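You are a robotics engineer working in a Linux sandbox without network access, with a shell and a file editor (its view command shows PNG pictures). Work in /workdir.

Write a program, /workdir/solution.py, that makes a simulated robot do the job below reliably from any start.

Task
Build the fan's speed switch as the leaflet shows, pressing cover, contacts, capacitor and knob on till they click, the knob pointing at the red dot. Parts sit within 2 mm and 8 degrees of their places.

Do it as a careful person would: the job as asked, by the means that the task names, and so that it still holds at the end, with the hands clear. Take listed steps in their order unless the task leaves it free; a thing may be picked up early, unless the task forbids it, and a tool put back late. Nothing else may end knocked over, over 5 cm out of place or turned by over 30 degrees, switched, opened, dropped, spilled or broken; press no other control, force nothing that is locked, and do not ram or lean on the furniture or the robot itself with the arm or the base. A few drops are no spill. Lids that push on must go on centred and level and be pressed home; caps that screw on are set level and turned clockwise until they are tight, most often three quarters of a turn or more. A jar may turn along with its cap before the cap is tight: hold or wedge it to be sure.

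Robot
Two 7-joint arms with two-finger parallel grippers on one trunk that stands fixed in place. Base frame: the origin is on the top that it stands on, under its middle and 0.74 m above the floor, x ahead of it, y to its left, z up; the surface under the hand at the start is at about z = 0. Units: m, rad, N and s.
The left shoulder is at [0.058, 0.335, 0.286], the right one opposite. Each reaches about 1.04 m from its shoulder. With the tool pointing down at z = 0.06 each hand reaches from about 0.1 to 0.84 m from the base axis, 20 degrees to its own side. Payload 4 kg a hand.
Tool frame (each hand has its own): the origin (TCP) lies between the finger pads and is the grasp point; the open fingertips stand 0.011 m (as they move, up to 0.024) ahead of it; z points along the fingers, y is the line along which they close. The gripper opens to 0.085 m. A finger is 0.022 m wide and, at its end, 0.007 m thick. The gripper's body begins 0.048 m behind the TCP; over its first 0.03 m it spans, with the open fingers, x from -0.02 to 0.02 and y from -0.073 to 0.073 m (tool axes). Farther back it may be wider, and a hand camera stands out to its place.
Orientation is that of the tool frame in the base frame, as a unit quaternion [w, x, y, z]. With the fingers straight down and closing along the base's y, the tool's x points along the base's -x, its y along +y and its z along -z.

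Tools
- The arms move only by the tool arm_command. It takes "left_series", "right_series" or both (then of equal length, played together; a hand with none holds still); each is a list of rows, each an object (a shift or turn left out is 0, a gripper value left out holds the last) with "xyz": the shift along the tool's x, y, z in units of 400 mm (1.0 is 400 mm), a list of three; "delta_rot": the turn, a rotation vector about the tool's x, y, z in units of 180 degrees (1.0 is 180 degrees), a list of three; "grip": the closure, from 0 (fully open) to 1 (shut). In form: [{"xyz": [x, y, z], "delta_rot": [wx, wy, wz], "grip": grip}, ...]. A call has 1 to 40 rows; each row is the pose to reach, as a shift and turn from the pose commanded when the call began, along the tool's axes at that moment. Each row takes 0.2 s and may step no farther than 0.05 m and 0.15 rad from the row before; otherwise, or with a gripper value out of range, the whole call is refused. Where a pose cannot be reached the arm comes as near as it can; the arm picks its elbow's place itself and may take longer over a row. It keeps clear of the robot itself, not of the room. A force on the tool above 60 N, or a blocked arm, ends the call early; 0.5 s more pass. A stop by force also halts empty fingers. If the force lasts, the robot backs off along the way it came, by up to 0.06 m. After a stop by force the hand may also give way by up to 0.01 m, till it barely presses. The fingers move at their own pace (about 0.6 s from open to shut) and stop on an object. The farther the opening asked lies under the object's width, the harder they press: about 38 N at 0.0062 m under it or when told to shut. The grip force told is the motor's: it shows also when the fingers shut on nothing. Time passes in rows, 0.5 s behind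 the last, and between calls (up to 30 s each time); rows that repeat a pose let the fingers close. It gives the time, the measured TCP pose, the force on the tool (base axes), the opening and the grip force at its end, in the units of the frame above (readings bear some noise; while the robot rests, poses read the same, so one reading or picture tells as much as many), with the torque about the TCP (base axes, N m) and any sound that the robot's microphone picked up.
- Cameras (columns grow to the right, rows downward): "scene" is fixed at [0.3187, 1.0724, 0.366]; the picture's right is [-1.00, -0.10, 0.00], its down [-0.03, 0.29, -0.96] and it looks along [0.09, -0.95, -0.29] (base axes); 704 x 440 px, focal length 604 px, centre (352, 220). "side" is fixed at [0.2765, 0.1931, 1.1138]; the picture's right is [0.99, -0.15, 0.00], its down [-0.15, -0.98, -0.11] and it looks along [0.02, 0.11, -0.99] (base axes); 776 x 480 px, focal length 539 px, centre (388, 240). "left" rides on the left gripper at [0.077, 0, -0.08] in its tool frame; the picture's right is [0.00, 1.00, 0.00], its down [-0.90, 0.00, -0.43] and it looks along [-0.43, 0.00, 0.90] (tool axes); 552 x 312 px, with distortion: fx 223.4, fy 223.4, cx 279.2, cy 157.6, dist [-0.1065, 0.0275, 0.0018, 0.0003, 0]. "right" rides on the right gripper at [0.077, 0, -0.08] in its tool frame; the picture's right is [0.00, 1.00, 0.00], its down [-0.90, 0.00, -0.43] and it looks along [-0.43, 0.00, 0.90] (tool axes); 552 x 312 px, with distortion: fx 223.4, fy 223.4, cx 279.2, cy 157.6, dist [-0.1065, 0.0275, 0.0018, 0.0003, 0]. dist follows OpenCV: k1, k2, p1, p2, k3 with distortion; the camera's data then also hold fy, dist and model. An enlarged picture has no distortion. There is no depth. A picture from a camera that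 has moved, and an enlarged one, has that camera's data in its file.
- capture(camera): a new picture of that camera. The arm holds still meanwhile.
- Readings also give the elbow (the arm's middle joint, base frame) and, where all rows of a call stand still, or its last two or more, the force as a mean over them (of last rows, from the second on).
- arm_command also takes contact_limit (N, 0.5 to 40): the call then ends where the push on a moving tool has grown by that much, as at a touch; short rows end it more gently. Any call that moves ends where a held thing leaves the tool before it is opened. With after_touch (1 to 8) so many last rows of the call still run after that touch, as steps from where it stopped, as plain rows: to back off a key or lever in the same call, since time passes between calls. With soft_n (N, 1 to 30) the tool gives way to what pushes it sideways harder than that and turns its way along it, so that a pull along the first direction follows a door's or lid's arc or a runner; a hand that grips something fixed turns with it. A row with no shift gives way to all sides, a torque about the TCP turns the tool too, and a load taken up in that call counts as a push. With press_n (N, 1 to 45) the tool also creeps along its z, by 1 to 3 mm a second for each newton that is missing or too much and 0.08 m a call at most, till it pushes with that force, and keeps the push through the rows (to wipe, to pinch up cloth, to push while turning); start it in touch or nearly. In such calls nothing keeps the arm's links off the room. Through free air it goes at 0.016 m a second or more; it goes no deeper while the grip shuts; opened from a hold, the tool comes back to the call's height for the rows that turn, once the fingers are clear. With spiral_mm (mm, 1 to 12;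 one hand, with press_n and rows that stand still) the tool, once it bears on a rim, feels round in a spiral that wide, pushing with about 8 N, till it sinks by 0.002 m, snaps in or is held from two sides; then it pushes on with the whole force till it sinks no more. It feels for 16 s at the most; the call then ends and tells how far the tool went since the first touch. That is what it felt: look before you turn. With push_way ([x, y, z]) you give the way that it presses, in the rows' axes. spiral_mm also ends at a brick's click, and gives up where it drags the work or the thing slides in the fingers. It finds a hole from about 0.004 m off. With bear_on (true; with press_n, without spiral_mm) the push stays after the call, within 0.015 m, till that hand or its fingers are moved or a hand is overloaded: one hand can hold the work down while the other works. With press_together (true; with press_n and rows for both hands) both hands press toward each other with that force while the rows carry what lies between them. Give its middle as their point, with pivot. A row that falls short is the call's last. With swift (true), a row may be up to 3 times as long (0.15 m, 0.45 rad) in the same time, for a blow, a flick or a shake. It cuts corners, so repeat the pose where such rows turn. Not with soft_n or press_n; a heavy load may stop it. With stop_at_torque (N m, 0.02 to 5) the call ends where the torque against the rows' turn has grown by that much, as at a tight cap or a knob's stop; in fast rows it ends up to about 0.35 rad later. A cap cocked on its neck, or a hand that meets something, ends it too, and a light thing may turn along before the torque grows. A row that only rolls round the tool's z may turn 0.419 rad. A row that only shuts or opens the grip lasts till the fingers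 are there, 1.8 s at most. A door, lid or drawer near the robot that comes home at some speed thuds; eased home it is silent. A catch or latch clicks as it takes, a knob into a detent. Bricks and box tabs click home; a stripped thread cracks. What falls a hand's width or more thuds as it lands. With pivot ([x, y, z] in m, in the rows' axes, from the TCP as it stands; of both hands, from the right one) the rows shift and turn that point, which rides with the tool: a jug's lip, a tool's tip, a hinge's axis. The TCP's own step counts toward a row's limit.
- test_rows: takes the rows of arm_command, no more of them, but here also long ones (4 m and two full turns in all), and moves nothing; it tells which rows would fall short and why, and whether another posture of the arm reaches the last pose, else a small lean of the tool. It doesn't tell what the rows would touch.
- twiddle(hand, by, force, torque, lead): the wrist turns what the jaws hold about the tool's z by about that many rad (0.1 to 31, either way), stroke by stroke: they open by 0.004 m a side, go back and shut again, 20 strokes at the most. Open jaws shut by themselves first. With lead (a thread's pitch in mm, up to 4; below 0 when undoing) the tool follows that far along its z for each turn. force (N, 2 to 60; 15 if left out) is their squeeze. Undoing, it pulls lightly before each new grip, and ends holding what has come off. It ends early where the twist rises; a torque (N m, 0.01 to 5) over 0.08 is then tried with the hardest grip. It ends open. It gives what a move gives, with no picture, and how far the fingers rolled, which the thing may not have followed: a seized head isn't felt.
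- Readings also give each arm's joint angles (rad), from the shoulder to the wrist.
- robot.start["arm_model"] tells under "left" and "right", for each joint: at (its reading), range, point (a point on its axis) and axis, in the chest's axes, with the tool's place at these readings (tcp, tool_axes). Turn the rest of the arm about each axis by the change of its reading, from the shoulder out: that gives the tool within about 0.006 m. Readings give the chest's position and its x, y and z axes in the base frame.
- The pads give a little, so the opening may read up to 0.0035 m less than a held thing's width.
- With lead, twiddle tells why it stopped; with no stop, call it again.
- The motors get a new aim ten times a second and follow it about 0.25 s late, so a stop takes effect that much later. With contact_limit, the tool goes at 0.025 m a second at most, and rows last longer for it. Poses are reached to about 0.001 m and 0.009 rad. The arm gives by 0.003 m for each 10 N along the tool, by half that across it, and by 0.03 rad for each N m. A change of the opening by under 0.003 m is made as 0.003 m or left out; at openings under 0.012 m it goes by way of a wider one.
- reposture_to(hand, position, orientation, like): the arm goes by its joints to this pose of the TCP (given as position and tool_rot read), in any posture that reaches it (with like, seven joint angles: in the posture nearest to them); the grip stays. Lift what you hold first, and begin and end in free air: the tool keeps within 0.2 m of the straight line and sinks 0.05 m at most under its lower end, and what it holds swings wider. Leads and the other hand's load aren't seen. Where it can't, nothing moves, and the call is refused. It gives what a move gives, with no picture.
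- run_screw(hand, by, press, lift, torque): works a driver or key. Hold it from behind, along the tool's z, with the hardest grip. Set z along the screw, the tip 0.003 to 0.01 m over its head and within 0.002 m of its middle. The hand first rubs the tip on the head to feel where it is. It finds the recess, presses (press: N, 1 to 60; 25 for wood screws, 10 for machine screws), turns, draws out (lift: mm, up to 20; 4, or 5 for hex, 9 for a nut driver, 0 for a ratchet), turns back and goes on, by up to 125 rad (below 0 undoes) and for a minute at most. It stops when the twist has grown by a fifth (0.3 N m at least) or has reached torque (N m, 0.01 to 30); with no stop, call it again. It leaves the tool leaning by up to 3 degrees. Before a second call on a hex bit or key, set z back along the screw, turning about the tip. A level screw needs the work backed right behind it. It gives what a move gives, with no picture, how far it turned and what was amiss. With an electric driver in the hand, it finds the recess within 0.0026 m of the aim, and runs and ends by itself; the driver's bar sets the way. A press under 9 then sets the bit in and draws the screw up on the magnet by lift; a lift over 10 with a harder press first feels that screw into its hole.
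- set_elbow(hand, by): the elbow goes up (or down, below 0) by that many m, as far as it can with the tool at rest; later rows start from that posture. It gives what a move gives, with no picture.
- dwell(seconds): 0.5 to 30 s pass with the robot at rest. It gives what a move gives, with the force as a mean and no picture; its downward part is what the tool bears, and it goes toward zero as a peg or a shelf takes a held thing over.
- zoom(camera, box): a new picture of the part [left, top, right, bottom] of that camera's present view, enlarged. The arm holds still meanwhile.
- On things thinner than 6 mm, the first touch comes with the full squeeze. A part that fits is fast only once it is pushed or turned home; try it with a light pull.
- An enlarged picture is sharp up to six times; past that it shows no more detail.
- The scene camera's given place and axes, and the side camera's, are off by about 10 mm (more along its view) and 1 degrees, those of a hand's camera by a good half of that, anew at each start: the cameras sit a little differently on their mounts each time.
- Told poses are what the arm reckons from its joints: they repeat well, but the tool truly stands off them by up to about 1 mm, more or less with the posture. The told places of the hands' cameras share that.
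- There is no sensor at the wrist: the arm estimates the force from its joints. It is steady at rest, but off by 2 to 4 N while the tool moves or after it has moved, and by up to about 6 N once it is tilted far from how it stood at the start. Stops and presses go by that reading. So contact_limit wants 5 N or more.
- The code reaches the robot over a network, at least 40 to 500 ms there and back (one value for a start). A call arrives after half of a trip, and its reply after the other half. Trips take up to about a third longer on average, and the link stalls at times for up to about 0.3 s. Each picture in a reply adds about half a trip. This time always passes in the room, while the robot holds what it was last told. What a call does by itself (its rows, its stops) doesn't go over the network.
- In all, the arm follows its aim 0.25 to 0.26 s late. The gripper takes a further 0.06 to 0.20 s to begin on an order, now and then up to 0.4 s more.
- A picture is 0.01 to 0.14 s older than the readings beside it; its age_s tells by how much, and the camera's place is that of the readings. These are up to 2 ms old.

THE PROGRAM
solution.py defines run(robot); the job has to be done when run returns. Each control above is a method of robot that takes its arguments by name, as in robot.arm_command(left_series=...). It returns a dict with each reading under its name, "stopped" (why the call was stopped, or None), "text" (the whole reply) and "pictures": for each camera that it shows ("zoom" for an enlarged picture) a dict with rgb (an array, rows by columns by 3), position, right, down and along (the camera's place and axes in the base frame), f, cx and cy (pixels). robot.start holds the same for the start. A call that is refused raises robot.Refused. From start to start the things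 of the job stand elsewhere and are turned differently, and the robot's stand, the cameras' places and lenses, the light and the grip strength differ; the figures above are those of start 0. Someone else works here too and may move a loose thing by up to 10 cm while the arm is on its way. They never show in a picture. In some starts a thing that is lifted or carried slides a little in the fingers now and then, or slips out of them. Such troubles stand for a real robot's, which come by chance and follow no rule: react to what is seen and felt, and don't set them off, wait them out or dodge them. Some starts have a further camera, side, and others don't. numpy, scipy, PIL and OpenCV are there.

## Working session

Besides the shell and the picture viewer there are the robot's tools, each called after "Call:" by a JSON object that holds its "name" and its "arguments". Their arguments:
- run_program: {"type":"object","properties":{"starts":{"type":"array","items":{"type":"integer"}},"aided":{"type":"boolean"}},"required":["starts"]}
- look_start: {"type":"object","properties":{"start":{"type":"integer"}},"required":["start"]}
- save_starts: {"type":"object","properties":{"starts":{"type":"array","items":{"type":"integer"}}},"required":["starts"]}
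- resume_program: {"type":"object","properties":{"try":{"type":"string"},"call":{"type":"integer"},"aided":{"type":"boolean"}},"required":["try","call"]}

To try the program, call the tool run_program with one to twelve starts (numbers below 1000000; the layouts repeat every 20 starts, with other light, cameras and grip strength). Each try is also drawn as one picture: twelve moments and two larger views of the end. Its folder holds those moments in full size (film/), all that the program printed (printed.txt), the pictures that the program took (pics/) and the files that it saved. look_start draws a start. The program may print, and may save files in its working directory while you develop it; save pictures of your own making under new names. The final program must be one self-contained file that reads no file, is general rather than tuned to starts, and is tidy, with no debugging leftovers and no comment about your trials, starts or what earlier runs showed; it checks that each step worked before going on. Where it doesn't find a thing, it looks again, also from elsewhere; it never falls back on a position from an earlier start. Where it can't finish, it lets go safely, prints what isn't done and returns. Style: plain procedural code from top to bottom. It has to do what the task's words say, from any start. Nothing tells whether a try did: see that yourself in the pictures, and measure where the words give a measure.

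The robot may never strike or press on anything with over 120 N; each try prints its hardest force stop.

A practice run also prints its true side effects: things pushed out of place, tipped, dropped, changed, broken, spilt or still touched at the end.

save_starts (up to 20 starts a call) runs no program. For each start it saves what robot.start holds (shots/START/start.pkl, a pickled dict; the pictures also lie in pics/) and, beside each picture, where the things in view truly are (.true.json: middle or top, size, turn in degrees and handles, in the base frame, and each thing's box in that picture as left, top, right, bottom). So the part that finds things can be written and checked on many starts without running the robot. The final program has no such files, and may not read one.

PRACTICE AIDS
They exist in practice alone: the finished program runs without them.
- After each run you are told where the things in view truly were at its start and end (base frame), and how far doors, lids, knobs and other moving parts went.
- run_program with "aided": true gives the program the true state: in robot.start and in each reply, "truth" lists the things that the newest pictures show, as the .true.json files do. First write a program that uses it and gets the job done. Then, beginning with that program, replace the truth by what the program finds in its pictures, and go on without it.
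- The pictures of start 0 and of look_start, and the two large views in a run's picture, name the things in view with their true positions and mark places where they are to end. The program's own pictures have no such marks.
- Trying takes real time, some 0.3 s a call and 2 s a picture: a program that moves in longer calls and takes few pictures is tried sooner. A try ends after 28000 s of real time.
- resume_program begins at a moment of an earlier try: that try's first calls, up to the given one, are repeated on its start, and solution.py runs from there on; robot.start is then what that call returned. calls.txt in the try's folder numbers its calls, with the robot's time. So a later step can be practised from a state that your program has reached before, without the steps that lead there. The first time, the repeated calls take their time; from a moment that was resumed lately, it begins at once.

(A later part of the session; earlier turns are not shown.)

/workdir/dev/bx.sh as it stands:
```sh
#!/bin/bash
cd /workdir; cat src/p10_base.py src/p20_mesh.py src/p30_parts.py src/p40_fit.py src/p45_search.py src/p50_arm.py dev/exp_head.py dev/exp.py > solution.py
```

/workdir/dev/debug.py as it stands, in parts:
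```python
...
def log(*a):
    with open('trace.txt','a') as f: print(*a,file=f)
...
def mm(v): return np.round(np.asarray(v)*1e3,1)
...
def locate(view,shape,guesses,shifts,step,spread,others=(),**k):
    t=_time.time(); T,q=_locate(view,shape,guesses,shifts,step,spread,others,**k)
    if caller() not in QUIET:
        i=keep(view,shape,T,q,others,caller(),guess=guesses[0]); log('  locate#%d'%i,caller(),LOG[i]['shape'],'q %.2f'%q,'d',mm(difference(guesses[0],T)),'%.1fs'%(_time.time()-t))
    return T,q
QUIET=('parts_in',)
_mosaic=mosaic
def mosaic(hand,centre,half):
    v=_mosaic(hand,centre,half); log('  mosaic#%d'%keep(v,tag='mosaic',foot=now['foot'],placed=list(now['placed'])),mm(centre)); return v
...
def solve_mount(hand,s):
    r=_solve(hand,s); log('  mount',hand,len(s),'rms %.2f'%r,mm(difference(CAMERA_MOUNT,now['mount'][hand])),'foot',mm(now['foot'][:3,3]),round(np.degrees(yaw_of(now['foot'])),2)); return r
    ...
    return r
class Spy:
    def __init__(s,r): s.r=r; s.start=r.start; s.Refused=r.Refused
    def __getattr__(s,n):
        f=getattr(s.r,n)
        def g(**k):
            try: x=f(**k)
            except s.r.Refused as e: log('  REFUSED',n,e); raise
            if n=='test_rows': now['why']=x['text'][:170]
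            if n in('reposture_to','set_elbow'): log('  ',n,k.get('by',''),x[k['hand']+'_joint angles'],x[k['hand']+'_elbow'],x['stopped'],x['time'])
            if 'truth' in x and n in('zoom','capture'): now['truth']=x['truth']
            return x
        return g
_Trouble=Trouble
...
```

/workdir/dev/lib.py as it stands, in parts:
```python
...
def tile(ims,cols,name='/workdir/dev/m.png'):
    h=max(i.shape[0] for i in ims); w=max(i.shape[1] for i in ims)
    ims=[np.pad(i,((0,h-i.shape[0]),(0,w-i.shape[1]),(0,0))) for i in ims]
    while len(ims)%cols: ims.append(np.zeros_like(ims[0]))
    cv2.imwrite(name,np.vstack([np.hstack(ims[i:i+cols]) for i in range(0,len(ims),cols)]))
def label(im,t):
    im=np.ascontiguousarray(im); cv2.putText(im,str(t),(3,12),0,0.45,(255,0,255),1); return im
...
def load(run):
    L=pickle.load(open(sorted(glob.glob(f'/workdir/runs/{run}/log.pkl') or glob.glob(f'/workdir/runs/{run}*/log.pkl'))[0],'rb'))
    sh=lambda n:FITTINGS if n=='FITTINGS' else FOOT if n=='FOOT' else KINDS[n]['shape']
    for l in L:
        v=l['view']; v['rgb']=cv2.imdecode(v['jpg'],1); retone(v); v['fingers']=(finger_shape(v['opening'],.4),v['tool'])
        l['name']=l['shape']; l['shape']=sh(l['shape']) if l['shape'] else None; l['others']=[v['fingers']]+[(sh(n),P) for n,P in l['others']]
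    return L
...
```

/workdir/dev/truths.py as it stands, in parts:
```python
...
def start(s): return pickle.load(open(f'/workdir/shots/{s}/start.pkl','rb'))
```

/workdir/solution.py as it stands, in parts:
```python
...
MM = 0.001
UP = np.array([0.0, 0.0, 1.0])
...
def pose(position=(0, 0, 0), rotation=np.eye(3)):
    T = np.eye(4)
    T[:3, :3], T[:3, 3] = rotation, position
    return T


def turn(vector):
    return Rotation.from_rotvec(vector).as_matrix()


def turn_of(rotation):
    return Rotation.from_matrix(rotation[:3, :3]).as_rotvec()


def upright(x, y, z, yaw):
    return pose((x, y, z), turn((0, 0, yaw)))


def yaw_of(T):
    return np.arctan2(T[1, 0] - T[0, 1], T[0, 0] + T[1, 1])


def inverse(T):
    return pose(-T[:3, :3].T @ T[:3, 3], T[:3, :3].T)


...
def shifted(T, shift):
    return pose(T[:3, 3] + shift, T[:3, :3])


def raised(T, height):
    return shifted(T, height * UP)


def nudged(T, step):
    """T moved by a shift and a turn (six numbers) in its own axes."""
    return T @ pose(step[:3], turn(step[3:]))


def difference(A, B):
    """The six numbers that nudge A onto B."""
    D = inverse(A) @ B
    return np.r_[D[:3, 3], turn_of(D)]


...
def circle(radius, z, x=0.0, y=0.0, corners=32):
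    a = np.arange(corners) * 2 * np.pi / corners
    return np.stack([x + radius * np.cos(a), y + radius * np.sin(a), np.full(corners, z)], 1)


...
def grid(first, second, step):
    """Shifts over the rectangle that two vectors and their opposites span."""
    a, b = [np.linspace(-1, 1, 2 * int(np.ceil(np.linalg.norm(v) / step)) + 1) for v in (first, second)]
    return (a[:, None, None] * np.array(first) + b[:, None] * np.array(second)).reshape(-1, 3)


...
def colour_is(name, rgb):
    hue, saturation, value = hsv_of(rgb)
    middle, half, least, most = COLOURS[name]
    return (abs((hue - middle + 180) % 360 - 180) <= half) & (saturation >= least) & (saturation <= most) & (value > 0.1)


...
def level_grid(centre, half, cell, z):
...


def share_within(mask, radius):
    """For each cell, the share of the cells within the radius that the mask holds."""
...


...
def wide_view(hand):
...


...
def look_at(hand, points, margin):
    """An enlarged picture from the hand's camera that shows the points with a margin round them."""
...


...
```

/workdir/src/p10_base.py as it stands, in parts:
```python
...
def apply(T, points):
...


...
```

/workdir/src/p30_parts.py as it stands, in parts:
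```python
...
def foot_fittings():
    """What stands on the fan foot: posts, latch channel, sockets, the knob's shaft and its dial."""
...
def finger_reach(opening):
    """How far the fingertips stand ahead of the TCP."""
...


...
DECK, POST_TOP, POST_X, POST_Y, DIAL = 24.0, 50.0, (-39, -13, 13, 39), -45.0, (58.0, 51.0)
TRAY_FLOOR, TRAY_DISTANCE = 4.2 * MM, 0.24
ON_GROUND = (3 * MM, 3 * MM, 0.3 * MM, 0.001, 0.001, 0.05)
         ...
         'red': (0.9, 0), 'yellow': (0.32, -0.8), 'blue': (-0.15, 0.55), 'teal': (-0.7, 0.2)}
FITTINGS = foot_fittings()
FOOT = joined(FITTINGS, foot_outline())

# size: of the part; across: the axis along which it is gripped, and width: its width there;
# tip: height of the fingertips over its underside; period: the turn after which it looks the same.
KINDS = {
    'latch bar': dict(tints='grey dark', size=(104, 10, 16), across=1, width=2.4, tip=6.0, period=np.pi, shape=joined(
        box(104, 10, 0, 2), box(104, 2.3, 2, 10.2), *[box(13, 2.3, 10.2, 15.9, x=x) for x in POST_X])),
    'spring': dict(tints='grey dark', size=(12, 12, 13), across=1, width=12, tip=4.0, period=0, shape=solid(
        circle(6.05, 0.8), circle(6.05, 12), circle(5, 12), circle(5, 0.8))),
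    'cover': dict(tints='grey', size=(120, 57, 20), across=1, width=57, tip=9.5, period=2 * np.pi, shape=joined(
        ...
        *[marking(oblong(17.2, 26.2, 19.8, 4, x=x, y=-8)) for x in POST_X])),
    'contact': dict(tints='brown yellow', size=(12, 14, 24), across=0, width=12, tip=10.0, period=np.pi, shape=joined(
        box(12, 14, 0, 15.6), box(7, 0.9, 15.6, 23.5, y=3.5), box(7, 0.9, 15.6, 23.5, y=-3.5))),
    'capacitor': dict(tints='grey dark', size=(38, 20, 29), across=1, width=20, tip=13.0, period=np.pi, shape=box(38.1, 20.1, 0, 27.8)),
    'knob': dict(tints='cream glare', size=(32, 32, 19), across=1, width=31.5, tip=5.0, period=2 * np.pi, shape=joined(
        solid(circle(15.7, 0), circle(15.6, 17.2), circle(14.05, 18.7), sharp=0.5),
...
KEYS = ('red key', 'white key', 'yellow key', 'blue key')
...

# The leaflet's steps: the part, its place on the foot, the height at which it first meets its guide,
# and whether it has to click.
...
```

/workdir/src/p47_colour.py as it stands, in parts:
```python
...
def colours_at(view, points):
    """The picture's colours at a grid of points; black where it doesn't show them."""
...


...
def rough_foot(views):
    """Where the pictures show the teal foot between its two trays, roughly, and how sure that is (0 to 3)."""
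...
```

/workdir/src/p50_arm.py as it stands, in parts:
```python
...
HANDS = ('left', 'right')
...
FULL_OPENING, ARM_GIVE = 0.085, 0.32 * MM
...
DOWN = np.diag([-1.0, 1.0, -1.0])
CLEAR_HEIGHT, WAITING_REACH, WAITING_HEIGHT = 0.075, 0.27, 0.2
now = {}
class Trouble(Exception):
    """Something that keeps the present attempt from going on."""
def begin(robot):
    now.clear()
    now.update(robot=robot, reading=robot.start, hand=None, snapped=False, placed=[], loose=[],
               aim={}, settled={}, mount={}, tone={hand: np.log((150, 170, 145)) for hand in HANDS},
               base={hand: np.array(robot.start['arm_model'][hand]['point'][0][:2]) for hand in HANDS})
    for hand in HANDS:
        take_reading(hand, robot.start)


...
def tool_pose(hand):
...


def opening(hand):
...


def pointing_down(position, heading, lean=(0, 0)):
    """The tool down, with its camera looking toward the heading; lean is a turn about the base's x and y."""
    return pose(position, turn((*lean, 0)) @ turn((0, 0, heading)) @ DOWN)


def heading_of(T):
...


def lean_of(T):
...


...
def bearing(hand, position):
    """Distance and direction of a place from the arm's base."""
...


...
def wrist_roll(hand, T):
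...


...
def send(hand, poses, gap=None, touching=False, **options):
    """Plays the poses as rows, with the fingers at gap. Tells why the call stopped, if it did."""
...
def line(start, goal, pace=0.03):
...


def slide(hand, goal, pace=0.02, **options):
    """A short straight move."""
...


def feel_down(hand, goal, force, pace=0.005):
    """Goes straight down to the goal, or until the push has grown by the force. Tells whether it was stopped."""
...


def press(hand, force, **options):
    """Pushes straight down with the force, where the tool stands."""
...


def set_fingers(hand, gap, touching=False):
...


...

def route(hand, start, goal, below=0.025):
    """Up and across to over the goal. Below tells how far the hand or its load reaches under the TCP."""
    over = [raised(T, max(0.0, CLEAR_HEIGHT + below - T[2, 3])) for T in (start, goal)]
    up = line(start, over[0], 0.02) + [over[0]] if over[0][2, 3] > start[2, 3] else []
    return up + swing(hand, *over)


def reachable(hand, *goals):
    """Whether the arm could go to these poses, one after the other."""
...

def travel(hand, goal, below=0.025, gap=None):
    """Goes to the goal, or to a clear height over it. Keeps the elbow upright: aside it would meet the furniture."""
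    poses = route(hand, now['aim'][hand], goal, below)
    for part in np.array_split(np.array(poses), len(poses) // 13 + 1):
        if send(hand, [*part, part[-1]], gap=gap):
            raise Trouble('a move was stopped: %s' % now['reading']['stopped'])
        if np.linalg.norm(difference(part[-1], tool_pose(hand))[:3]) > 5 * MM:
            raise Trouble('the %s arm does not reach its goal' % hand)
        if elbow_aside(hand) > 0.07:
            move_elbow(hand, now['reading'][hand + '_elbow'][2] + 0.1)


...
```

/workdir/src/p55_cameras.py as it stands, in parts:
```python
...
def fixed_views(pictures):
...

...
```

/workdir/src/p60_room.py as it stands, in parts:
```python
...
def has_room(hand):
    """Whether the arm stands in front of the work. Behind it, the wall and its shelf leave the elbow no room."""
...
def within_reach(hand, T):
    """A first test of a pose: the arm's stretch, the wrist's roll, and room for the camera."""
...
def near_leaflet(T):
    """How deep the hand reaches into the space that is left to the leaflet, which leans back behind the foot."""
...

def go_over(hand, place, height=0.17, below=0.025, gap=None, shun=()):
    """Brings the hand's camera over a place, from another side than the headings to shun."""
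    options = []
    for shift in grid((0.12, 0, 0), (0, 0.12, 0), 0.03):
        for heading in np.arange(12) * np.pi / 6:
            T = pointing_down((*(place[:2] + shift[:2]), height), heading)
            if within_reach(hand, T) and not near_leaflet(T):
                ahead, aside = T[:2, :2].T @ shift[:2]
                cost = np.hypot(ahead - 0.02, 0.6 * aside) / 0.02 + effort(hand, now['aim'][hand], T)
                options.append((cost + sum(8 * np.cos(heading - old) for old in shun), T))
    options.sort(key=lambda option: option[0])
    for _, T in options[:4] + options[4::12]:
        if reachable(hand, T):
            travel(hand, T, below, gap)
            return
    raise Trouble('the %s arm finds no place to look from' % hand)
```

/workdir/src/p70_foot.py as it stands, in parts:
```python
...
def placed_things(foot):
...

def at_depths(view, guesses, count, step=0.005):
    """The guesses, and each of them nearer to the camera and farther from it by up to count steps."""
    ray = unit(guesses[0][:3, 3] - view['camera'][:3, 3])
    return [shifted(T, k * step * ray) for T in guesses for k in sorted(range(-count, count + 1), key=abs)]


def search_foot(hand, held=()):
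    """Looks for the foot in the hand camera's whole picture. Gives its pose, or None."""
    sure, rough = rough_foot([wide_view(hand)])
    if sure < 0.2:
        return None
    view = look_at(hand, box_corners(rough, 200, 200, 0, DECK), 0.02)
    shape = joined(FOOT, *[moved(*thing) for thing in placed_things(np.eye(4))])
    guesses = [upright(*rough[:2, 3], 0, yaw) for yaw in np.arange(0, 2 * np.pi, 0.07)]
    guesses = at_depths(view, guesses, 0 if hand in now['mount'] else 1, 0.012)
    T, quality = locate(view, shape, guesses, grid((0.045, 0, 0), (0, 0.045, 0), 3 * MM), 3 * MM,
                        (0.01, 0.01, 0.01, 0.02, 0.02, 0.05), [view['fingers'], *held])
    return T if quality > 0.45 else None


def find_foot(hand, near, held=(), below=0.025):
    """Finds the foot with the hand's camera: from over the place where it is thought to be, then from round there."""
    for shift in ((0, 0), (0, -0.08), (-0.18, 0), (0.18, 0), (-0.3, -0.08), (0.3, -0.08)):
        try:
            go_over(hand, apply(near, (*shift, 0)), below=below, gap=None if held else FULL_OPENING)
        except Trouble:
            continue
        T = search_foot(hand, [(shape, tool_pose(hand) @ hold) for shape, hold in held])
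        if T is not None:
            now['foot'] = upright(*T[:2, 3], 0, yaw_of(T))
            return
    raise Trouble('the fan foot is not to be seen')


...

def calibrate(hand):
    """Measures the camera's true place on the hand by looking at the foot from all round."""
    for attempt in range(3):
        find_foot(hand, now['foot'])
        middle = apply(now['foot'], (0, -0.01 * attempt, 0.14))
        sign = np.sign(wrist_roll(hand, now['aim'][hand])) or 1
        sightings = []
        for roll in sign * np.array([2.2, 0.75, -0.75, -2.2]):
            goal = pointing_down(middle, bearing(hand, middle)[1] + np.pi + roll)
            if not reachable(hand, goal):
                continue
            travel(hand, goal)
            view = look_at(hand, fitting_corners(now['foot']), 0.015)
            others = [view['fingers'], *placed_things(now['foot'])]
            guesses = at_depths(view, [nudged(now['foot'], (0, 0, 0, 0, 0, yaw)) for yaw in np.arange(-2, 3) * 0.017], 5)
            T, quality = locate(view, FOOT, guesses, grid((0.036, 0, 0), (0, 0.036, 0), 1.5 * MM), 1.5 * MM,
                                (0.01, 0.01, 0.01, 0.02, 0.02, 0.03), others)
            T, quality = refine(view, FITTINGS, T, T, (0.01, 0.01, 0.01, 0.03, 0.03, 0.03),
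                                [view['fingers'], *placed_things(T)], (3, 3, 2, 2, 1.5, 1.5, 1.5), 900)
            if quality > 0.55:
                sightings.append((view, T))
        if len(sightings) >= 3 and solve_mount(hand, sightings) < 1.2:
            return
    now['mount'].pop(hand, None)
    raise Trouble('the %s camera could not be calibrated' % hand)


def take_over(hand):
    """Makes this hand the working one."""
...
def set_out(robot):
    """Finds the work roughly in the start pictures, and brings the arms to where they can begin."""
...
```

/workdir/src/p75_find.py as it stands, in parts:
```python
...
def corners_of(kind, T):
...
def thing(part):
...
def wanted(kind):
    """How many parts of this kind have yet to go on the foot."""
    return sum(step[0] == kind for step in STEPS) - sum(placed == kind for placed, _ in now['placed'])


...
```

View /workdir/runs/008_start0/film.png

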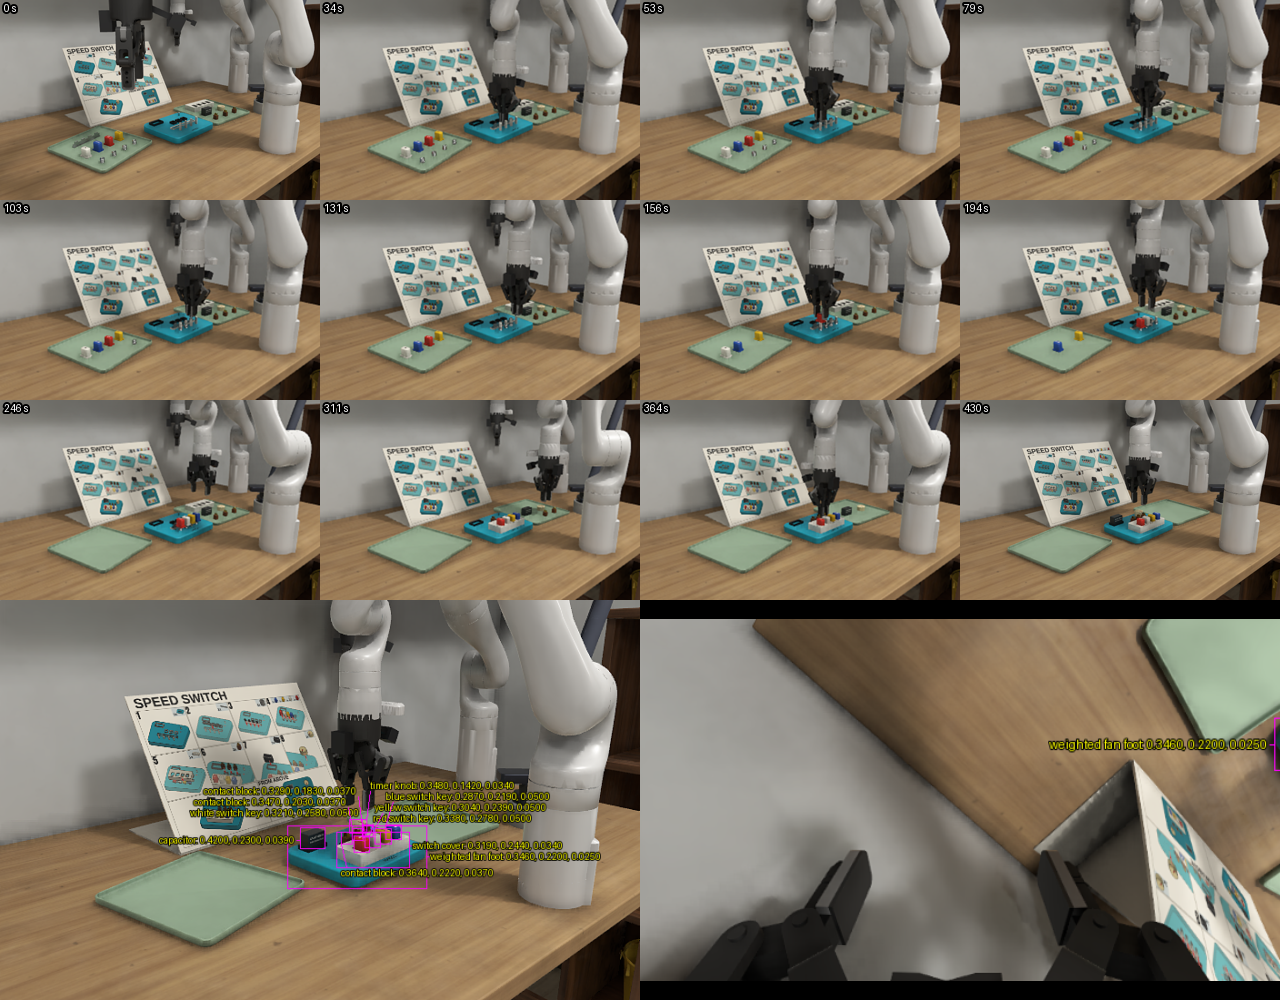

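```bash
cd /workdir; cat dev/truths.py; ls shots/1/pics; python - <<'E'
import json
print(json.dumps(json.load(open('/workdir/shots/1/pics/000_scene.true.json')))[:1500])
E
```

```text
import pickle,json,glob,numpy as np
def things(s):
    T={}
    for f in glob.glob(f'/workdir/shots/{s}/pics/*.true.json'):
        j=json.load(open(f)); j=j if isinstance(j,list) else j.get('things',j)
        for t in j: T[(t['name'],tuple(t['centre']))]=t
    return list(T.values())
def start(s): return pickle.load(open(f'/workdir/shots/{s}/start.pkl','rb'))
000_left.json
000_left.png
000_left.true.json
000_right.json
000_right.png
000_right.true.json
000_scene.json
000_scene.png
000_scene.true.json
000_side.json
000_side.png
000_side.true.json
{"time_s": 0.0, "things": [{"name": "weighted fan foot", "centre": [0.232, -0.088, 0.025], "size": [0.197, 0.164, 0.05], "yaw": -101.0, "tilt": 0, "foot_top_z": [0.0, 0.05], "box": [226, 253, 357, 326]}, {"name": "key spring", "centre": [0.155, 0.219, 0.011], "size": [0.013, 0.012, 0.013], "yaw": -88.0, "tilt": 0, "foot_top_z": [0.004, 0.017], "box": [351, 412, 363, 430]}, {"name": "red switch key", "centre": [0.219, 0.133, 0.017], "size": [0.02, 0.029, 0.025], "yaw": -88.0, "tilt": 0, "foot_top_z": [0.004, 0.029], "box": [285, 356, 310, 382]}, {"name": "key spring", "centre": [0.156, 0.175, 0.011], "size": [0.013, 0.012, 0.013], "yaw": -88.0, "tilt": 0, "foot_top_z": [0.004, 0.017], "box": [348, 386, 360, 402]}, {"name": "white switch key", "centre": [0.217, 0.221, 0.017], "size": [0.02, 0.029, 0.025], "yaw": -88.0, "tilt": 0, "foot_top_z": [0.004, 0.029], "box": [282, 404, 311, 436]}, {"name": "key spring", "centre": [0.157, 0.131, 0.011], "size": [0.013, 0.012, 0.013], "yaw": -88.0, "tilt": 0, "foot_top_z": [0.004, 0.017], "box": [345, 364, 356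, 378]}, {"name": "yellow switch key", "centre": [0.221, 0.089, 0.017], "size": [0.02, 0.029, 0.025], "yaw": -88.0, "tilt": 0, "foot_top_z": [0.004, 0.029], "box": [286, 336, 310, 361]}, {"name": "key spring", "centre": [0.159, 0.087, 0.011], "size": [0.013, 0.012, 0.013], "yaw": -88.0, "tilt": 0, "foot_top_z": [0.004, 0.017], "box": [343, 343, 353, 357]}, {"name": "blue switch key", "centre": [0.218, 0.177, 0.017], "size": [0.02, 0.
```

```bash
cd /workdir; cat > /tmp/leaf.py <<'E'
exec(open('/workdir/dev/lib.py').read())
ims=[]
for s in range(20):
    st=start(s); P=st['pictures']
    sure,b=rough_foot(fixed_views({'scene':P['scene']}))
    v=fixed_views({'scene':P['scene']})[0]
    # leaning plane
    u=np.linspace(-.24,.24,300); w=np.linspace(.36,-.02,230)
    U,W=np.meshgrid(u,w)
    pts=apply(b,np.dstack([U,.2+W*np.sin(.6),W*np.cos(.6)]))
    im=colours_at({**v,'tones':v['rgb']},pts)
    ims.append(label(im[...,::-1],s))
tile(ims,5)
E
python /tmp/leaf.py
```

```text
(no output)
```

View /workdir/dev/m.png

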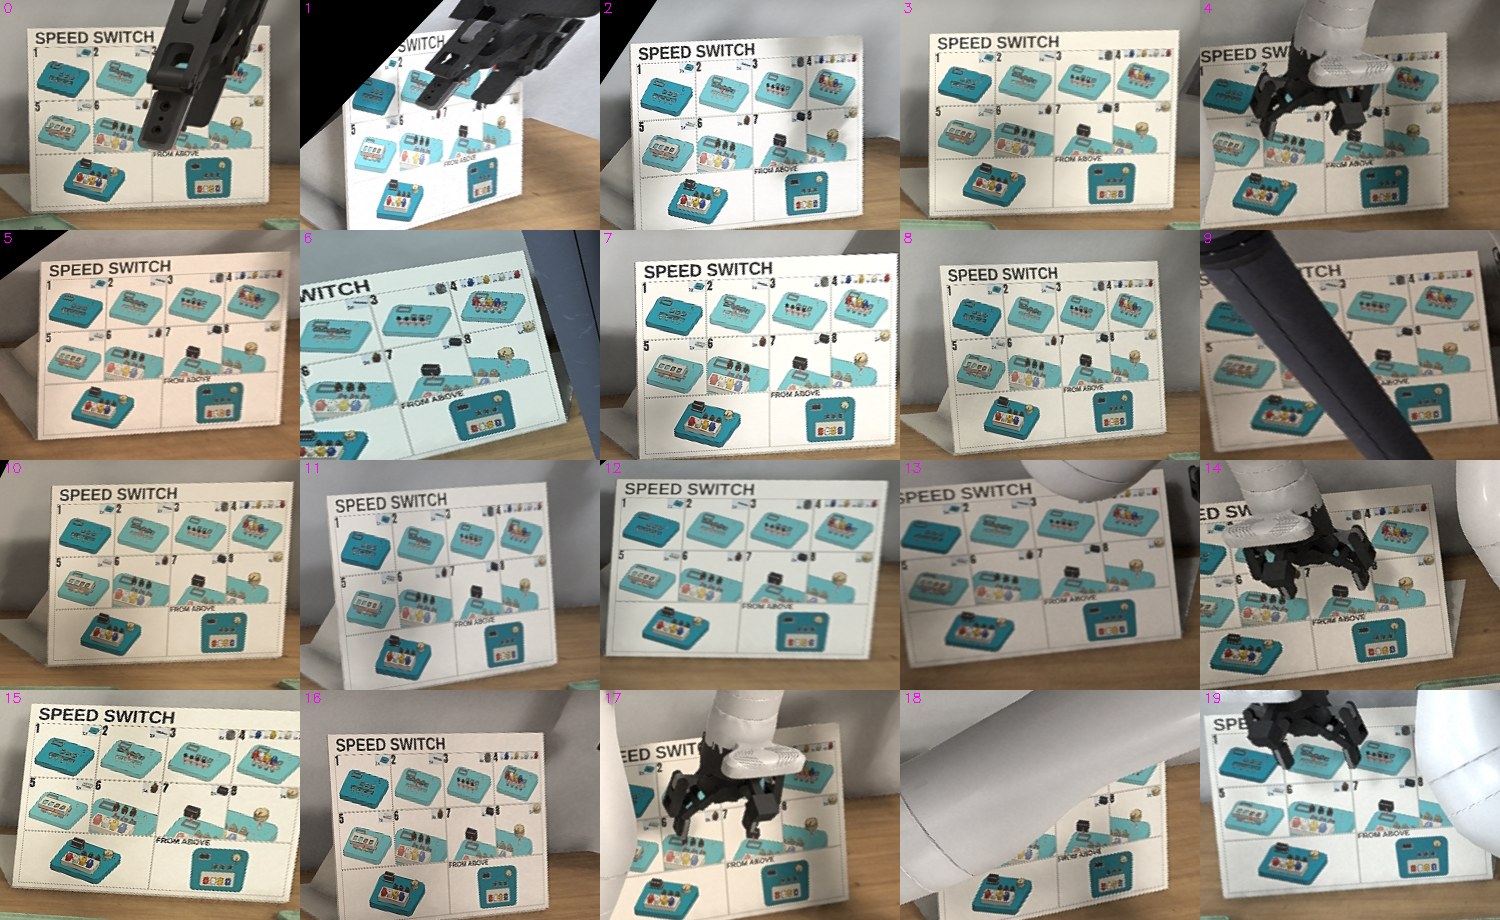

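```bash
cd /workdir; python - <<'E'
import re
p='src/p30_parts.py'; s=open(p).read()
s=s.replace("across=1, width=31.5","grips=ALL_ROUND, width=31.5").replace("across=1","grips=FRONT_AND_BACK").replace("across=0","grips=SIDES")
s=s.replace("FITTINGS = foot_fittings()","FRONT_AND_BACK, SIDES, ALL_ROUND = (0, np.pi), (np.pi / 2, -np.pi / 2), np.arange(12) * np.pi / 6\nFITTINGS = foot_fittings()")
s=s.replace("across: the axis along which it is gripped, and width: its width there;","grips: the tool's headings at which it can be held, and width: its width there;")
s=s[:s.index("# The leaflet's steps")]+'''# The leaflet's steps. place: on the foot; entry: the height at which the part's underside meets its guide;
# release: how far the fingers have room to open; thumbs: their gap for pressing it home, if it has to click.
STEPS = [dict(kind='latch bar', place=(0, -21, DECK), entry=DECK + 4, release=6),
         *[dict(kind='spring', place=(x, POST_Y, DECK), entry=POST_TOP, release=4) for x in POST_X],
         *[dict(kind=name, place=(x, POST_Y, DECK + 13), entry=POST_TOP, release=6) for name, x in zip(KEYS, POST_X)],
         dict(kind='cover', place=(0, -37, DECK), entry=DECK + 38, release=6, thumbs=47),
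         *[dict(kind='contact', place=(x, 11, DECK), entry=DECK + 7, release=3.2, thumbs=0) for x in POST_X[1:]],
         dict(kind='capacitor', place=(-56, 49, DECK), entry=DECK + 8, release=6, thumbs=0),
         dict(kind='knob', place=(*DIAL, DECK), entry=37.0, release=6, thumbs=0)]
'''
open(p,'w').write(s)
p='src/p75_find.py'; s=open(p).read()
s=s.replace("sum(step[0] == kind for step in STEPS)","sum(step['kind'] == kind for step in STEPS)")
open(p,'w').write(s)
p='src/p50_arm.py'; s=open(p).read()
s=s.replace("hand=None, snapped=False, placed=[], loose=[],","hand=None, held=None, snapped=False, placed=[], loose=[], unseen=[],")
open(p,'w').write(s)
p='src/p70_foot.py'; s=open(p).read()
s=s.replace('''def at_depths(''','''def held_things(hand):
    return [(KINDS[now['held']['kind']]['shape'], tool_pose(hand) @ now['held']['hold'])] if now['held'] else []


def hanging(hand):
    """How far the fingers, or the part in them, reach under the TCP."""
    lows = [apply(T, shape['edges'])[..., 2].min() for shape, T in held_things(hand)]
    return max([0.025] + [tool_pose(hand)[2, 3] - low for low in lows])


def at_depths(''')
s=s.replace("def search_foot(hand, held=()):","def search_foot(hand):").replace("[view['fingers'], *held])","[view['fingers'], *held_things(hand)])")
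s=s.replace("def find_foot(hand, near, held=(), below=0.025):","def find_foot(hand):")
s=s.replace("""go_over(hand, apply(near, (*shift, 0)), below=below, gap=None if held else FULL_OPENING)""","""go_over(hand, apply(now['foot'], (*shift, 0)), gap=None if now['held'] else FULL_OPENING)""")
s=s.replace("T = search_foot(hand, [(shape, tool_pose(hand) @ hold) for shape, hold in held])","T = search_foot(hand)")
s=s.replace("find_foot(hand, now['foot'])","find_foot(hand)")
s=s.replace('''def calibrate(hand):''','''def find_red_dot(sightings):
    """The direction from the knob's shaft to the red dot, in the foot's axes."""
    angles = np.arange(360) * np.pi / 180
    ring = np.array([circle(radius, DECK, *DIAL, corners=360) for radius in np.arange(21, 27)]) * MM
    colours = np.array([colours_at(view, apply(T, ring)) for view, T in sightings])
    redness = np.maximum((colours[..., 0] - colours[..., 1]) / (colours.sum(-1) + 30) - 0.1, 0).sum((0, 1))
    if redness.max() < 0.5:
        raise Trouble('the red dot is not to be seen')
    near = np.cos(angles - angles[redness.argmax()]) > 0.95
    return np.angle((near * redness * np.exp(1j * angles)).sum())


def calibrate(hand):''')
s=s.replace('''solve_mount(hand, sightings) < 1.2:
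            return''','''solve_mount(hand, sightings) < 1.2:
            return sightings''')
s=s.replace('''    """Measures the camera's true place on the hand by looking at the foot from all round."""''','''    """Measures the camera's true place on the hand by looking at the foot from all round. Gives those sightings."""''')
s=s.replace('''        calibrate(hand)
''','''        sightings = calibrate(hand)
        if 'dot' not in now:
            now['dot'] = find_red_dot(sightings)
''')
s=s.rstrip()+"\n    now['unseen'] = list(now['trays'])\n"
open(p,'w').write(s)
# hanging() is needed by travel: move the two helpers ahead, and drop the 'below' arguments
s=open('src/p70_foot.py').read()
a=s.index('def held_things'); b=s.index('def at_depths'); helpers=s[a:b]; open('src/p70_foot.py','w').write(s[:a]+s[b:])
p='src/p50_arm.py'; s=open(p).read()
s=s.replace('def pointing_down(',helpers+'def pointing_down(')
s=s.replace('''def route(hand, start, goal, below=0.025):
    """Up and across to over the goal. Below tells how far the hand or its load reaches under the TCP."""
    over = [raised(T, max(0.0, CLEAR_HEIGHT + below - T[2, 3])) for T in (start, goal)]''','''def route(hand, start, goal):
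    """Up and across to over the goal."""
    over = [raised(T, max(0.0, CLEAR_HEIGHT + hanging(hand) - T[2, 3])) for T in (start, goal)]''')
s=s.replace("def travel(hand, goal, below=0.025, gap=None):","def travel(hand, goal, gap=None):").replace("route(hand, now['aim'][hand], goal, below)","route(hand, now['aim'][hand], goal)")
open(p,'w').write(s)
p='src/p60_room.py'; s=open(p).read()
s=s.replace("height=0.17, below=0.025, gap=None","height=0.17, gap=None").replace("travel(hand, T, below, gap)","travel(hand, T, gap)")
open(p,'w').write(s)
E
cat > src/p80_loose.py <<'E'


def tray_near(hand, place):
    """The middle of the tray that the hand's camera shows at about this place."""
    floor = level_grid(place, 0.2, 0.005, TRAY_FLOOR)
    share = share_within(colour_is('green', colours_at(wide_view(hand), floor)), 0.125 / 0.005)
    return floor[np.unravel_index(share.argmax(), share.shape)] if share.max() > 0.3 else place


def hand_for(place):
    """The hand that is to look at a place: the working one, unless the other reaches it better."""
    def awkward(hand):
        return max(0.0, abs(bearing(hand, place)[0] - 0.42) - 0.18) + 0.02 * (hand != now['hand'])
    return min(filter(has_room, HANDS), key=awkward, default=now['hand'])


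def survey(place, shun=()):
    """Looks at a square of the table, and notes the loose parts that lie there now."""
    hand, half = hand_for(place), 0.15
    take_over(hand)
    go_over(hand, place, gap=FULL_OPENING, shun=shun)
    for i, tray in enumerate(now['trays']):
        if tray is place:
            place = now['trays'][i] = tray_near(hand, place)
            go_over(hand, place, shun=shun)
    found = parts_in(mosaic(hand, place, half))
    now['loose'] = found + [part for part in now['loose'] if abs(part['pose'][:2, 3] - place[:2]).max() > half - 0.02
                            and all(np.linalg.norm(part['pose'][:2, 3] - new['pose'][:2, 3]) > 0.01 for new in found)]


def best_known(kind, least):
    """The surest loose part of this kind, turned as the parts lay in their trays; None if none scores enough."""
    known = [part for part in now['loose'] if part['kind'] == kind and part['score'] > least]
    if not known:
        return None
    part, period = max(known, key=lambda part: part['score']), KINDS[kind]['period']
    if period == np.pi and np.cos(yaw_of(part['pose']) - yaw_of(now['bench'])) < 0:
        part['pose'] = nudged(part['pose'], (0, 0, 0, 0, 0, np.pi))
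    return part


def find_part(kind):
    """A loose part of this kind. Looks first where something is expected, then all over the work from other sides."""
    while now['unseen'] and not best_known(kind, 0.46):
        survey(now['unseen'].pop(0))
    ring = [apply(now['bench'], (x, y, 0)) for y in (0, -0.18, 0.12) for x in (0, -0.22, 0.22, -0.42, 0.42)]
    for place in [*now['trays'], *ring]:
        if best_known(kind, 0):
            break
        try:
            survey(place, shun=[heading_of(now['aim'][now['hand']])])
        except Trouble:
            continue
    if not best_known(kind, 0):
        raise Trouble('no %s is to be seen' % kind)
    return best_known(kind, 0)


def forget(part):
    now['loose'] = [known for known in now['loose'] if known is not part]


def sight_part(hand, part, span):
    """Measures a loose part from where the hand stands."""
    kind, T = part['kind'], part['pose']
    view = look_at(hand, corners_of(kind, T), span + 3 * MM)
    guesses = [pose(T[:3, 3], turn((0, 0, yaw)) @ T[:3, :3]) for yaw in (0, -0.03, 0.03, -0.06, 0.06)]
    T, quality = locate(view, KINDS[kind]['shape'], guesses, grid((span, 0, 0), (0, span, 0), 0.6 * MM), 0.6 * MM,
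                        ON_GROUND, [view['fingers'], (FITTINGS, now['foot']), *placed_things(now['foot'])])
    if quality < 0.42:
        raise Trouble('the %s is not where it was' % kind)
    part['pose'] = T
E
cat > src/p85_pick.py <<'E'


# ---------------------------------------------------------------- picking a part up

def seat_of(step):
    """The part's place, in the foot's axes. The knob's pointer, along its -y, is to point at the red dot."""
    return upright(*np.array(step['place']) * MM, now['dot'] + np.pi / 2 if step['kind'] == 'knob' else 0)


def tips_at(height, heading, pitch, gap):
    """The tool with the lowest edge of its fingertips at a height over the origin, pitched about the closing line."""
    R = turn((0, 0, heading)) @ DOWN @ turn((0, pitch, 0))
    return pose((height + 7 * MM * abs(np.sin(pitch))) * UP - finger_reach(gap) * R[:, 2], R)


def points_of(things):
    shares = np.linspace(0, 1, 10)[:, None, None]
    return np.concatenate([np.zeros((0, 3))] + [
        apply(T, (1 - shares) * shape['edges'][:, 0] + shares * shape['edges'][:, 1]).reshape(-1, 3) for shape, T in things])


def finger_room(T, gap, points):
    """How far the fingers at this gap stay from the points; below zero if they are in their way."""
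    x, y, z = apply(inverse(T), points).T
    up = finger_reach(gap) - z
    back = gap / 2 + np.interp(up, np.array([3, 8, 26, 70]) * MM, np.array([6.6, 13.7, 13.8, 29]) * MM)
    return np.max([abs(x) - 11 * MM, gap / 2 - abs(y), abs(y) - back, -up], 0).min(initial=0.1)


def grip_options(part, step, tried):
    """The ways to take a part from where it lies to its place, the easiest first."""
    kind, goal = KINDS[part['kind']], now['foot'] @ seat_of(step)
    built = [(FITTINGS, now['foot']), *placed_things(now['foot'])]
    near = [thing(known) for known in now['loose'] if known is not part] + built
    near, built = [points[np.linalg.norm(points - T[:3, 3], axis=1) < 0.08]
                   for points, T in ((points_of(near), part['pose']), (points_of(built), goal))]
    width, options = kind['width'] * MM, []
    for yaw in (0,) if kind['period'] else ALL_ROUND:
        for heading in kind['grips']:
            for pitch in (0, -0.12, 0.12, -0.24, 0.24, -0.36, 0.36):
                grip = tips_at(kind['tip'] * MM, heading, pitch, width)
                start, end = nudged(part['pose'], (0, 0, 0, 0, 0, yaw)) @ grip, goal @ grip
                hands = [hand for hand in HANDS if has_room(hand) and within_reach(hand, start) and within_reach(hand, end)]
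                if not hands:
                    continue
                gap = max((width + 12 * MM, width + 6 * MM), key=lambda gap: min(finger_room(start, gap, near), 2 * MM))
                rooms = np.array([finger_room(start, gap, near), finger_room(end, width + step['release'] * MM, built)])
                cost = (12 * abs(pitch) + 3 * np.maximum(2 - rooms / MM, 0).sum() + (near_leaflet(start) + near_leaflet(end)) / 0.002
                        + sum(4 * max(0.0, start[:3, 0] @ old[:3, 0]) for old in tried))
                options += [dict(hand=hand, yaw=yaw, grip=grip, gap=gap, start=start, end=end,
                                 cost=cost + 4 * (hand != now['hand']) + 0.3 * (abs(wrist_roll(hand, start)) + abs(wrist_roll(hand, end))))
                            for hand in hands]
    return sorted(options, key=lambda option: option['cost'])


def choose_grip(part, step, tried):
    options = grip_options(part, step, tried)
    for option in options[:20] + options[20::5]:
        take_over(option['hand'])
        if reachable(option['hand'], option['start'], option['end']):
            return option
    raise Trouble('no arm can take the %s to its place' % part['kind'])


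def holds(hand):
    """Whether the fingers are still held apart by the part."""
    return abs(opening(hand) - KINDS[now['held']['kind']]['width'] * MM) < 1.6 * MM


def pick_up(part, step, tried):
    """Takes the part in the fingers, and notes how it sits there."""
    option = choose_grip(part, step, tried)
    hand, grip = option['hand'], option['grip']
    part['pose'] = nudged(part['pose'], (0, 0, 0, 0, 0, option['yaw']))
    travel(hand, option['start'], option['gap'])
    forget(part)
    now['unseen'].insert(0, part['pose'][:3, 3])
    sight_part(hand, part, 5 * MM)
    start = part['pose'] @ grip
    slide(hand, raised(start, now['aim'][hand][2, 3] - start[2, 3] - 0.01))
    if feel_down(hand, start, 10):
        tried.append(start)
        raise Trouble('the fingers met something on their way down to the %s' % part['kind'])
    sight_part(hand, part, 2.5 * MM)
    offset = (inverse(tool_pose(hand)) @ part['pose'] - inverse(grip))[:3, 3]
    set_fingers(hand, 0, touching=True)
    now['held'] = dict(kind=part['kind'], hold=shifted(inverse(grip), offset * (1, 0, 1)))
    if not holds(hand):
        tried.append(start)
        now['held'] = None
        set_fingers(hand, option['gap'], touching=True)
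        raise Trouble('the fingers did not get hold of the %s' % part['kind'])
    now['unseen'].pop(0)
E
cat > src/p90_fit.py <<'E'


# ---------------------------------------------------------------- setting a part in

def sight_held(hand):
    """Measures how the part sits in the fingers, where it may have slid."""
    held = now['held']
    shape, axes = KINDS[held['kind']]['shape'], abs(held['hold'][:3, :3].T)
    view = look_at(hand, corners_of(held['kind'], tool_pose(hand) @ held['hold']), 6 * MM)
    tool, spin = view['tool'], (0, 0, 0, 0, 0, 0.03 * (held['kind'] == 'knob'))
    T, quality = locate(view, shape, [tool @ held['hold']], grid(1 * MM * tool[:3, 0], 0.1 * MM * tool[:3, 1], 0.5 * MM), 0.5 * MM,
                        np.r_[axes @ (1 * MM, 0.3 * MM, 0.05 * MM), axes @ (0.003, 0.004, 0.003)] + spin, [view['fingers']])
    pad = pose((0, 0, finger_reach(opening(hand)) - 5 * MM))
    guesses = [tool @ nudged(pad, (0, 0, 0, 0, pitch, 0)) @ inverse(pad) @ held['hold'] for pitch in np.arange(-8, 9) * 0.04]
    slid, better = locate(view, shape, guesses, grid(7 * MM * tool[:3, 0], 7 * MM * tool[:3, 2], 0.7 * MM), 0.7 * MM,
                          np.r_[axes @ (2 * MM, 0.3 * MM, 2 * MM), axes @ (0.003, 0.05, 0.003)] + spin, [view['fingers']])
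    if better > quality + 0.08:
        T, quality = slid, better
    if quality < 0.4:
        raise Trouble('the %s is not to be made out in the fingers' % held['kind'])
    held['hold'] = inverse(tool) @ T


def sight_foot(hand, step, span):
    """Measures the foot round the step's place. Gives that place's pose."""
    view = look_at(hand, apply(now['foot'], np.array([step['place'], (0, 0, DECK)]) * MM), 0.035)
    T, quality = locate(view, FITTINGS, [now['foot']], grid((span, 0, 0), (0, span, 0), 0.6 * MM), 0.6 * MM,
                        (2 * MM, 2 * MM, 1 * MM, 0.003, 0.003, 0.01),
                        [view['fingers'], *held_things(hand), *placed_things(now['foot'])])
    if quality < 0.5:
        find_foot(hand)
        raise Trouble('the fan foot is not where it was')
    now['foot'] = upright(*T[:3, 3], yaw_of(T))
    return now['foot'] @ seat_of(step)


def tool_for(T, height=0.0):
    """The tool's pose that brings the held part to a height over T."""
    return raised(T, height) @ inverse(now['held']['hold'])


def standing_out(hand, seat):
    """How high the held part stands over its seat, with the arm's give taken out."""
    return (tool_pose(hand) @ now['held']['hold'])[2, 3] - seat[2, 3]


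def set_in(hand, step):
    """Carries the held part to its place, lowers it onto its seat and lets go."""
    entry = (step['entry'] - step['place'][2]) * MM
    travel(hand, tool_for(now['foot'] @ seat_of(step), entry + 0.012))
    for span, height in ((4 * MM, 5 * MM), (2 * MM, 2 * MM)):
        sight_held(hand)
        seat = sight_foot(hand, step, span)
        slide(hand, tool_for(seat, now['aim'][hand][2, 3] - tool_for(seat)[2, 3]))
        if feel_down(hand, tool_for(seat, entry + height), 10):
            raise Trouble('the %s met something on its way down' % step['kind'])
    feel_down(hand, tool_for(seat, 0.3 * MM), 10, 2.5 * MM)
    if standing_out(hand, seat) > 3 * MM and not now['snapped']:
        press(hand, 12, spiral_mm=2)
    if standing_out(hand, seat) > 3 * MM and not now['snapped']:
        raise Trouble('the %s does not go in' % step['kind'])
    now['held'] = None
    set_fingers(hand, opening(hand) + step['release'] * MM, touching=True)
    top = raised(seat, KINDS[step['kind']]['size'][2] * MM)
    slide(hand, raised(now['aim'][hand], top[2, 3] + 0.04 - now['aim'][hand][2, 3]), 0.008)


def press_home(hand, step):
    """Presses on the part's top with the fingertips, harder and harder, till it snaps in."""
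    top = raised(now['foot'] @ seat_of(step), KINDS[step['kind']]['size'][2] * MM)
    gap, axes = step['thumbs'] * MM, top[:3, :3].T @ now['aim'][hand][:3, :3]
    pitch = np.arcsin(-axes[2, 0])
    T = top @ tips_at(0, np.arctan2(-axes[0, 1], axes[1, 1]), pitch, gap)
    set_fingers(hand, gap)
    slide(hand, raised(T, 0.01))
    feel_down(hand, raised(T, -3 * MM), 7, 2.5 * MM)
    for force in (15, 25, 35, 45):
        if not now['snapped']:
            press(hand, force)
    if not now['snapped']:
        send(hand, [raised(now['aim'][hand], -2 * MM)] * 4, touching=True)
    slide(hand, raised(T, 0.02), 0.008)
    if not now['snapped']:
        raise Trouble('the %s does not snap in' % step['kind'])


def sits_right(hand, step):
    """Whether the picture shows the part in its place."""
    seat, kind = now['foot'] @ seat_of(step), step['kind']
    view = look_at(hand, corners_of(kind, seat), 8 * MM)
    others = [view['fingers'], (FITTINGS, now['foot']), *placed_things(now['foot'])]
    T, quality = locate(view, KINDS[kind]['shape'], [seat], grid((1 * MM, 0, 0), (0, 1 * MM, 0), 0.5 * MM), 0.5 * MM,
                        (1 * MM, 1 * MM, 1 * MM, 0.02, 0.02, 0.05), others)
    error = abs(difference(seat, T))
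    return quality > 0.42 and error[:3].max() < 2.5 * MM and error[3:].max() < 0.12
E
cat > src/p95_run.py <<'E'


# ---------------------------------------------------------------- the job

def lift_clear(hand):
    T = now['aim'][hand]
    slide(hand, raised(T, max(0.0, CLEAR_HEIGHT + hanging(hand) - T[2, 3])), 0.01)


def do_step(step):
    """Fetches the step's part and sets it in; where something goes wrong, looks again and tries anew."""
    tried = []
    now['snapped'] = False
    for _ in range(6):
        try:
            if not now['held']:
                pick_up(find_part(step['kind']), step, tried)
            set_in(now['hand'], step)
            break
        except Trouble as trouble:
            print('%s; trying again' % trouble)
            hand = now['hand']
            lift_clear(hand)
            if now['held'] and not holds(hand):
                now['held'] = None
                now['unseen'].insert(0, tool_pose(hand)[:3, 3])
    else:
        raise Trouble('the %s could not be set in' % step['kind'])
    hand = now['hand']
    if 'thumbs' in step and not now['snapped']:
        press_home(hand, step)
    lift_clear(hand)
    if not sits_right(hand, step):
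        print('the %s does not sit right' % step['kind'])
    now['placed'].append((step['kind'], seat_of(step)))


def run(robot):
    begin(robot)
    try:
        set_out(robot)
        for step in STEPS:
            do_step(step)
        print('done')
    except Trouble as trouble:
        print('not done: %s' % trouble)
E
python - <<'E'
p='/workdir/dev/debug.py'; s=open(p).read()
s=s.replace("QUIET=('parts_in',)","QUIET=('parts_in','fit_patch')")
s=s.replace("class Spy:",'''_parts_in=parts_in
def parts_in(view):
    t=_time.time(); r=_parts_in(view); log('  parts',[(p['kind'],mm(p['pose'][:3,3]).tolist(),round(np.degrees(yaw_of(p['pose']))),round(p['score'],2)) for p in r],'%.1fs'%(_time.time()-t)); return r
_choose=choose_grip
def choose_grip(*a):
    t=_time.time(); o=_choose(*a); log('  grip',o['hand'],'cost %.1f gap %.0f'%(o['cost'],o['gap']*1e3),'lean',np.round(lean_of(o['start']),2),'rolls %.2f %.2f'%(wrist_roll(o['hand'],o['start']),wrist_roll(o['hand'],o['end'])),'%.1fs'%(_time.time()-t)); return o
_do=do_step
def do_step(step):
    log('=====',len(now['placed']),step['kind'],'t',now['reading']['time']); return _do(step)
_dot=find_red_dot
def find_red_dot(s):
    a=_dot(s); log('  dot %.1f'%np.degrees(a)); return a
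_out=standing_out
def standing_out(hand,seat):
    h=_out(hand,seat); log('  out',mm(difference(seat,tool_pose(hand)@now['held']['hold'])),now['snapped']); return h
_held=sight_held
def sight_held(hand):
    H=now['held']['hold']; _held(hand); log('  hold',mm(now['held']['hold'][:3,3]-H[:3,3]),mm(turn_of(now['held']['hold']@inverse(H))))
class Spy:''')
s=s.replace("if 'truth' in x and n in('zoom','capture'): now['truth']=x['truth']","if 'truth' in x and n in('zoom','capture'): now['truth']=x['truth']\n            if n in('zoom','capture','test_rows') and 'heard' in x['text']: log('  HEARD in',n,[l for l in x['text'].split('\\n') if 'heard' in l])")
s=s.replace("l[:110]","l[:170]")
open(p,'w').write(s)
E
dev/b.sh; wc -l solution.py
```

```text
1512 solution.py
```

Call:
{"name": "run_program", "arguments": {"starts": [20], "aided": true}}

```text
start 20: the program ran to its end; ended at 890 s after 519 calls; force stops 0; side effects: sw capacitor is still touched; picture: runs/017_start20/film.png
truly, at the start (base frame, m): weighted fan foot middle [0.346, 0.22, 0.025], turned -131.0 degrees; key spring middle [0.536, 0.464, 0.011], turned -118.0 degrees; red switch key middle [0.549, 0.357, 0.017], turned -118.0 degrees; key spring middle [0.515, 0.426, 0.011], turned -118.0 degrees; white switch key middle [0.59, 0.435, 0.017], turned -118.0 degrees; key spring middle [0.494, 0.387, 0.011], turned -118.0 degrees; yellow switch key middle [0.528, 0.319, 0.017], turned -118.0 degrees; key spring middle [0.473, 0.348, 0.011], turned -118.0 degrees; blue switch key middle [0.57, 0.396, 0.017], turned -118.0 degrees; latch bar middle [0.622, 0.343, 0.012], turned -118.0 degrees; contact block middle [0.211, 0.115, 0.016], turned -135.0 degrees; contact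 block middle [0.172, 0.076, 0.016], turned -135.0 degrees; contact block middle [0.132, 0.036, 0.016], turned -135.0 degrees; switch cover middle [0.265, -0.018, 0.014], turned -135.0 degrees; capacitor middle [0.243, 0.067, 0.019], turned -135.0 degrees; timer knob middle [0.18, 0.005, 0.013], turned -135.0 degrees
truly, at the end (base frame, m): weighted fan foot middle [0.346, 0.223, 0.025], turned -129.0 degrees; red switch key middle [0.336, 0.281, 0.05], turned -129.0 degrees; white switch key middle [0.32, 0.261, 0.05], turned -129.0 degrees; yellow switch key middle [0.304, 0.241, 0.05], turned -129.0 degrees; blue switch key middle [0.288, 0.22, 0.05], turned -129.0 degrees; latch bar middle [0.331, 0.236, 0.032], turned -129.0 degrees; contact block middle [0.331, 0.185, 0.036], turned -128.0 degrees; contact block middle [0.347, 0.206, 0.036], turned -128.0 degrees; contact block middle [0.364, 0.226, 0.036], turned -129.0 degrees; switch cover middle [0.318, 0.246, 0.034], turned -129.0 degrees; capacitor middle [0.422, 0.235, 0.089], turned -129.0 degrees; timer knob middle [0.18, 0.005, 0.013], turned -135.0 degrees; key tray middle [0.568, 0.372, 0.006], turned -118.0 degrees; switch leaflet middle [0.593, 0.004, 0.133], turned -129.0 degrees; contact tray middle [0.223, 0.025, 0.006], turned -135.0 degrees
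the spring does not go in; trying again
the spring does not go in; trying again
the red key is not where it was; trying again
the fan foot is not where it was; trying again
the fan foot is not where it was; trying again
the fan foot is not where it was; trying again
the fan foot is not where it was; trying again
the capacitor does not go in; trying again
the capacitor does not go in; trying again
the capacitor does not go in; trying again
the capacitor does not go in; trying again
the capacitor does not go in; trying again
the capacitor does not go in; trying again
not done: the capacitor could not be set in
```

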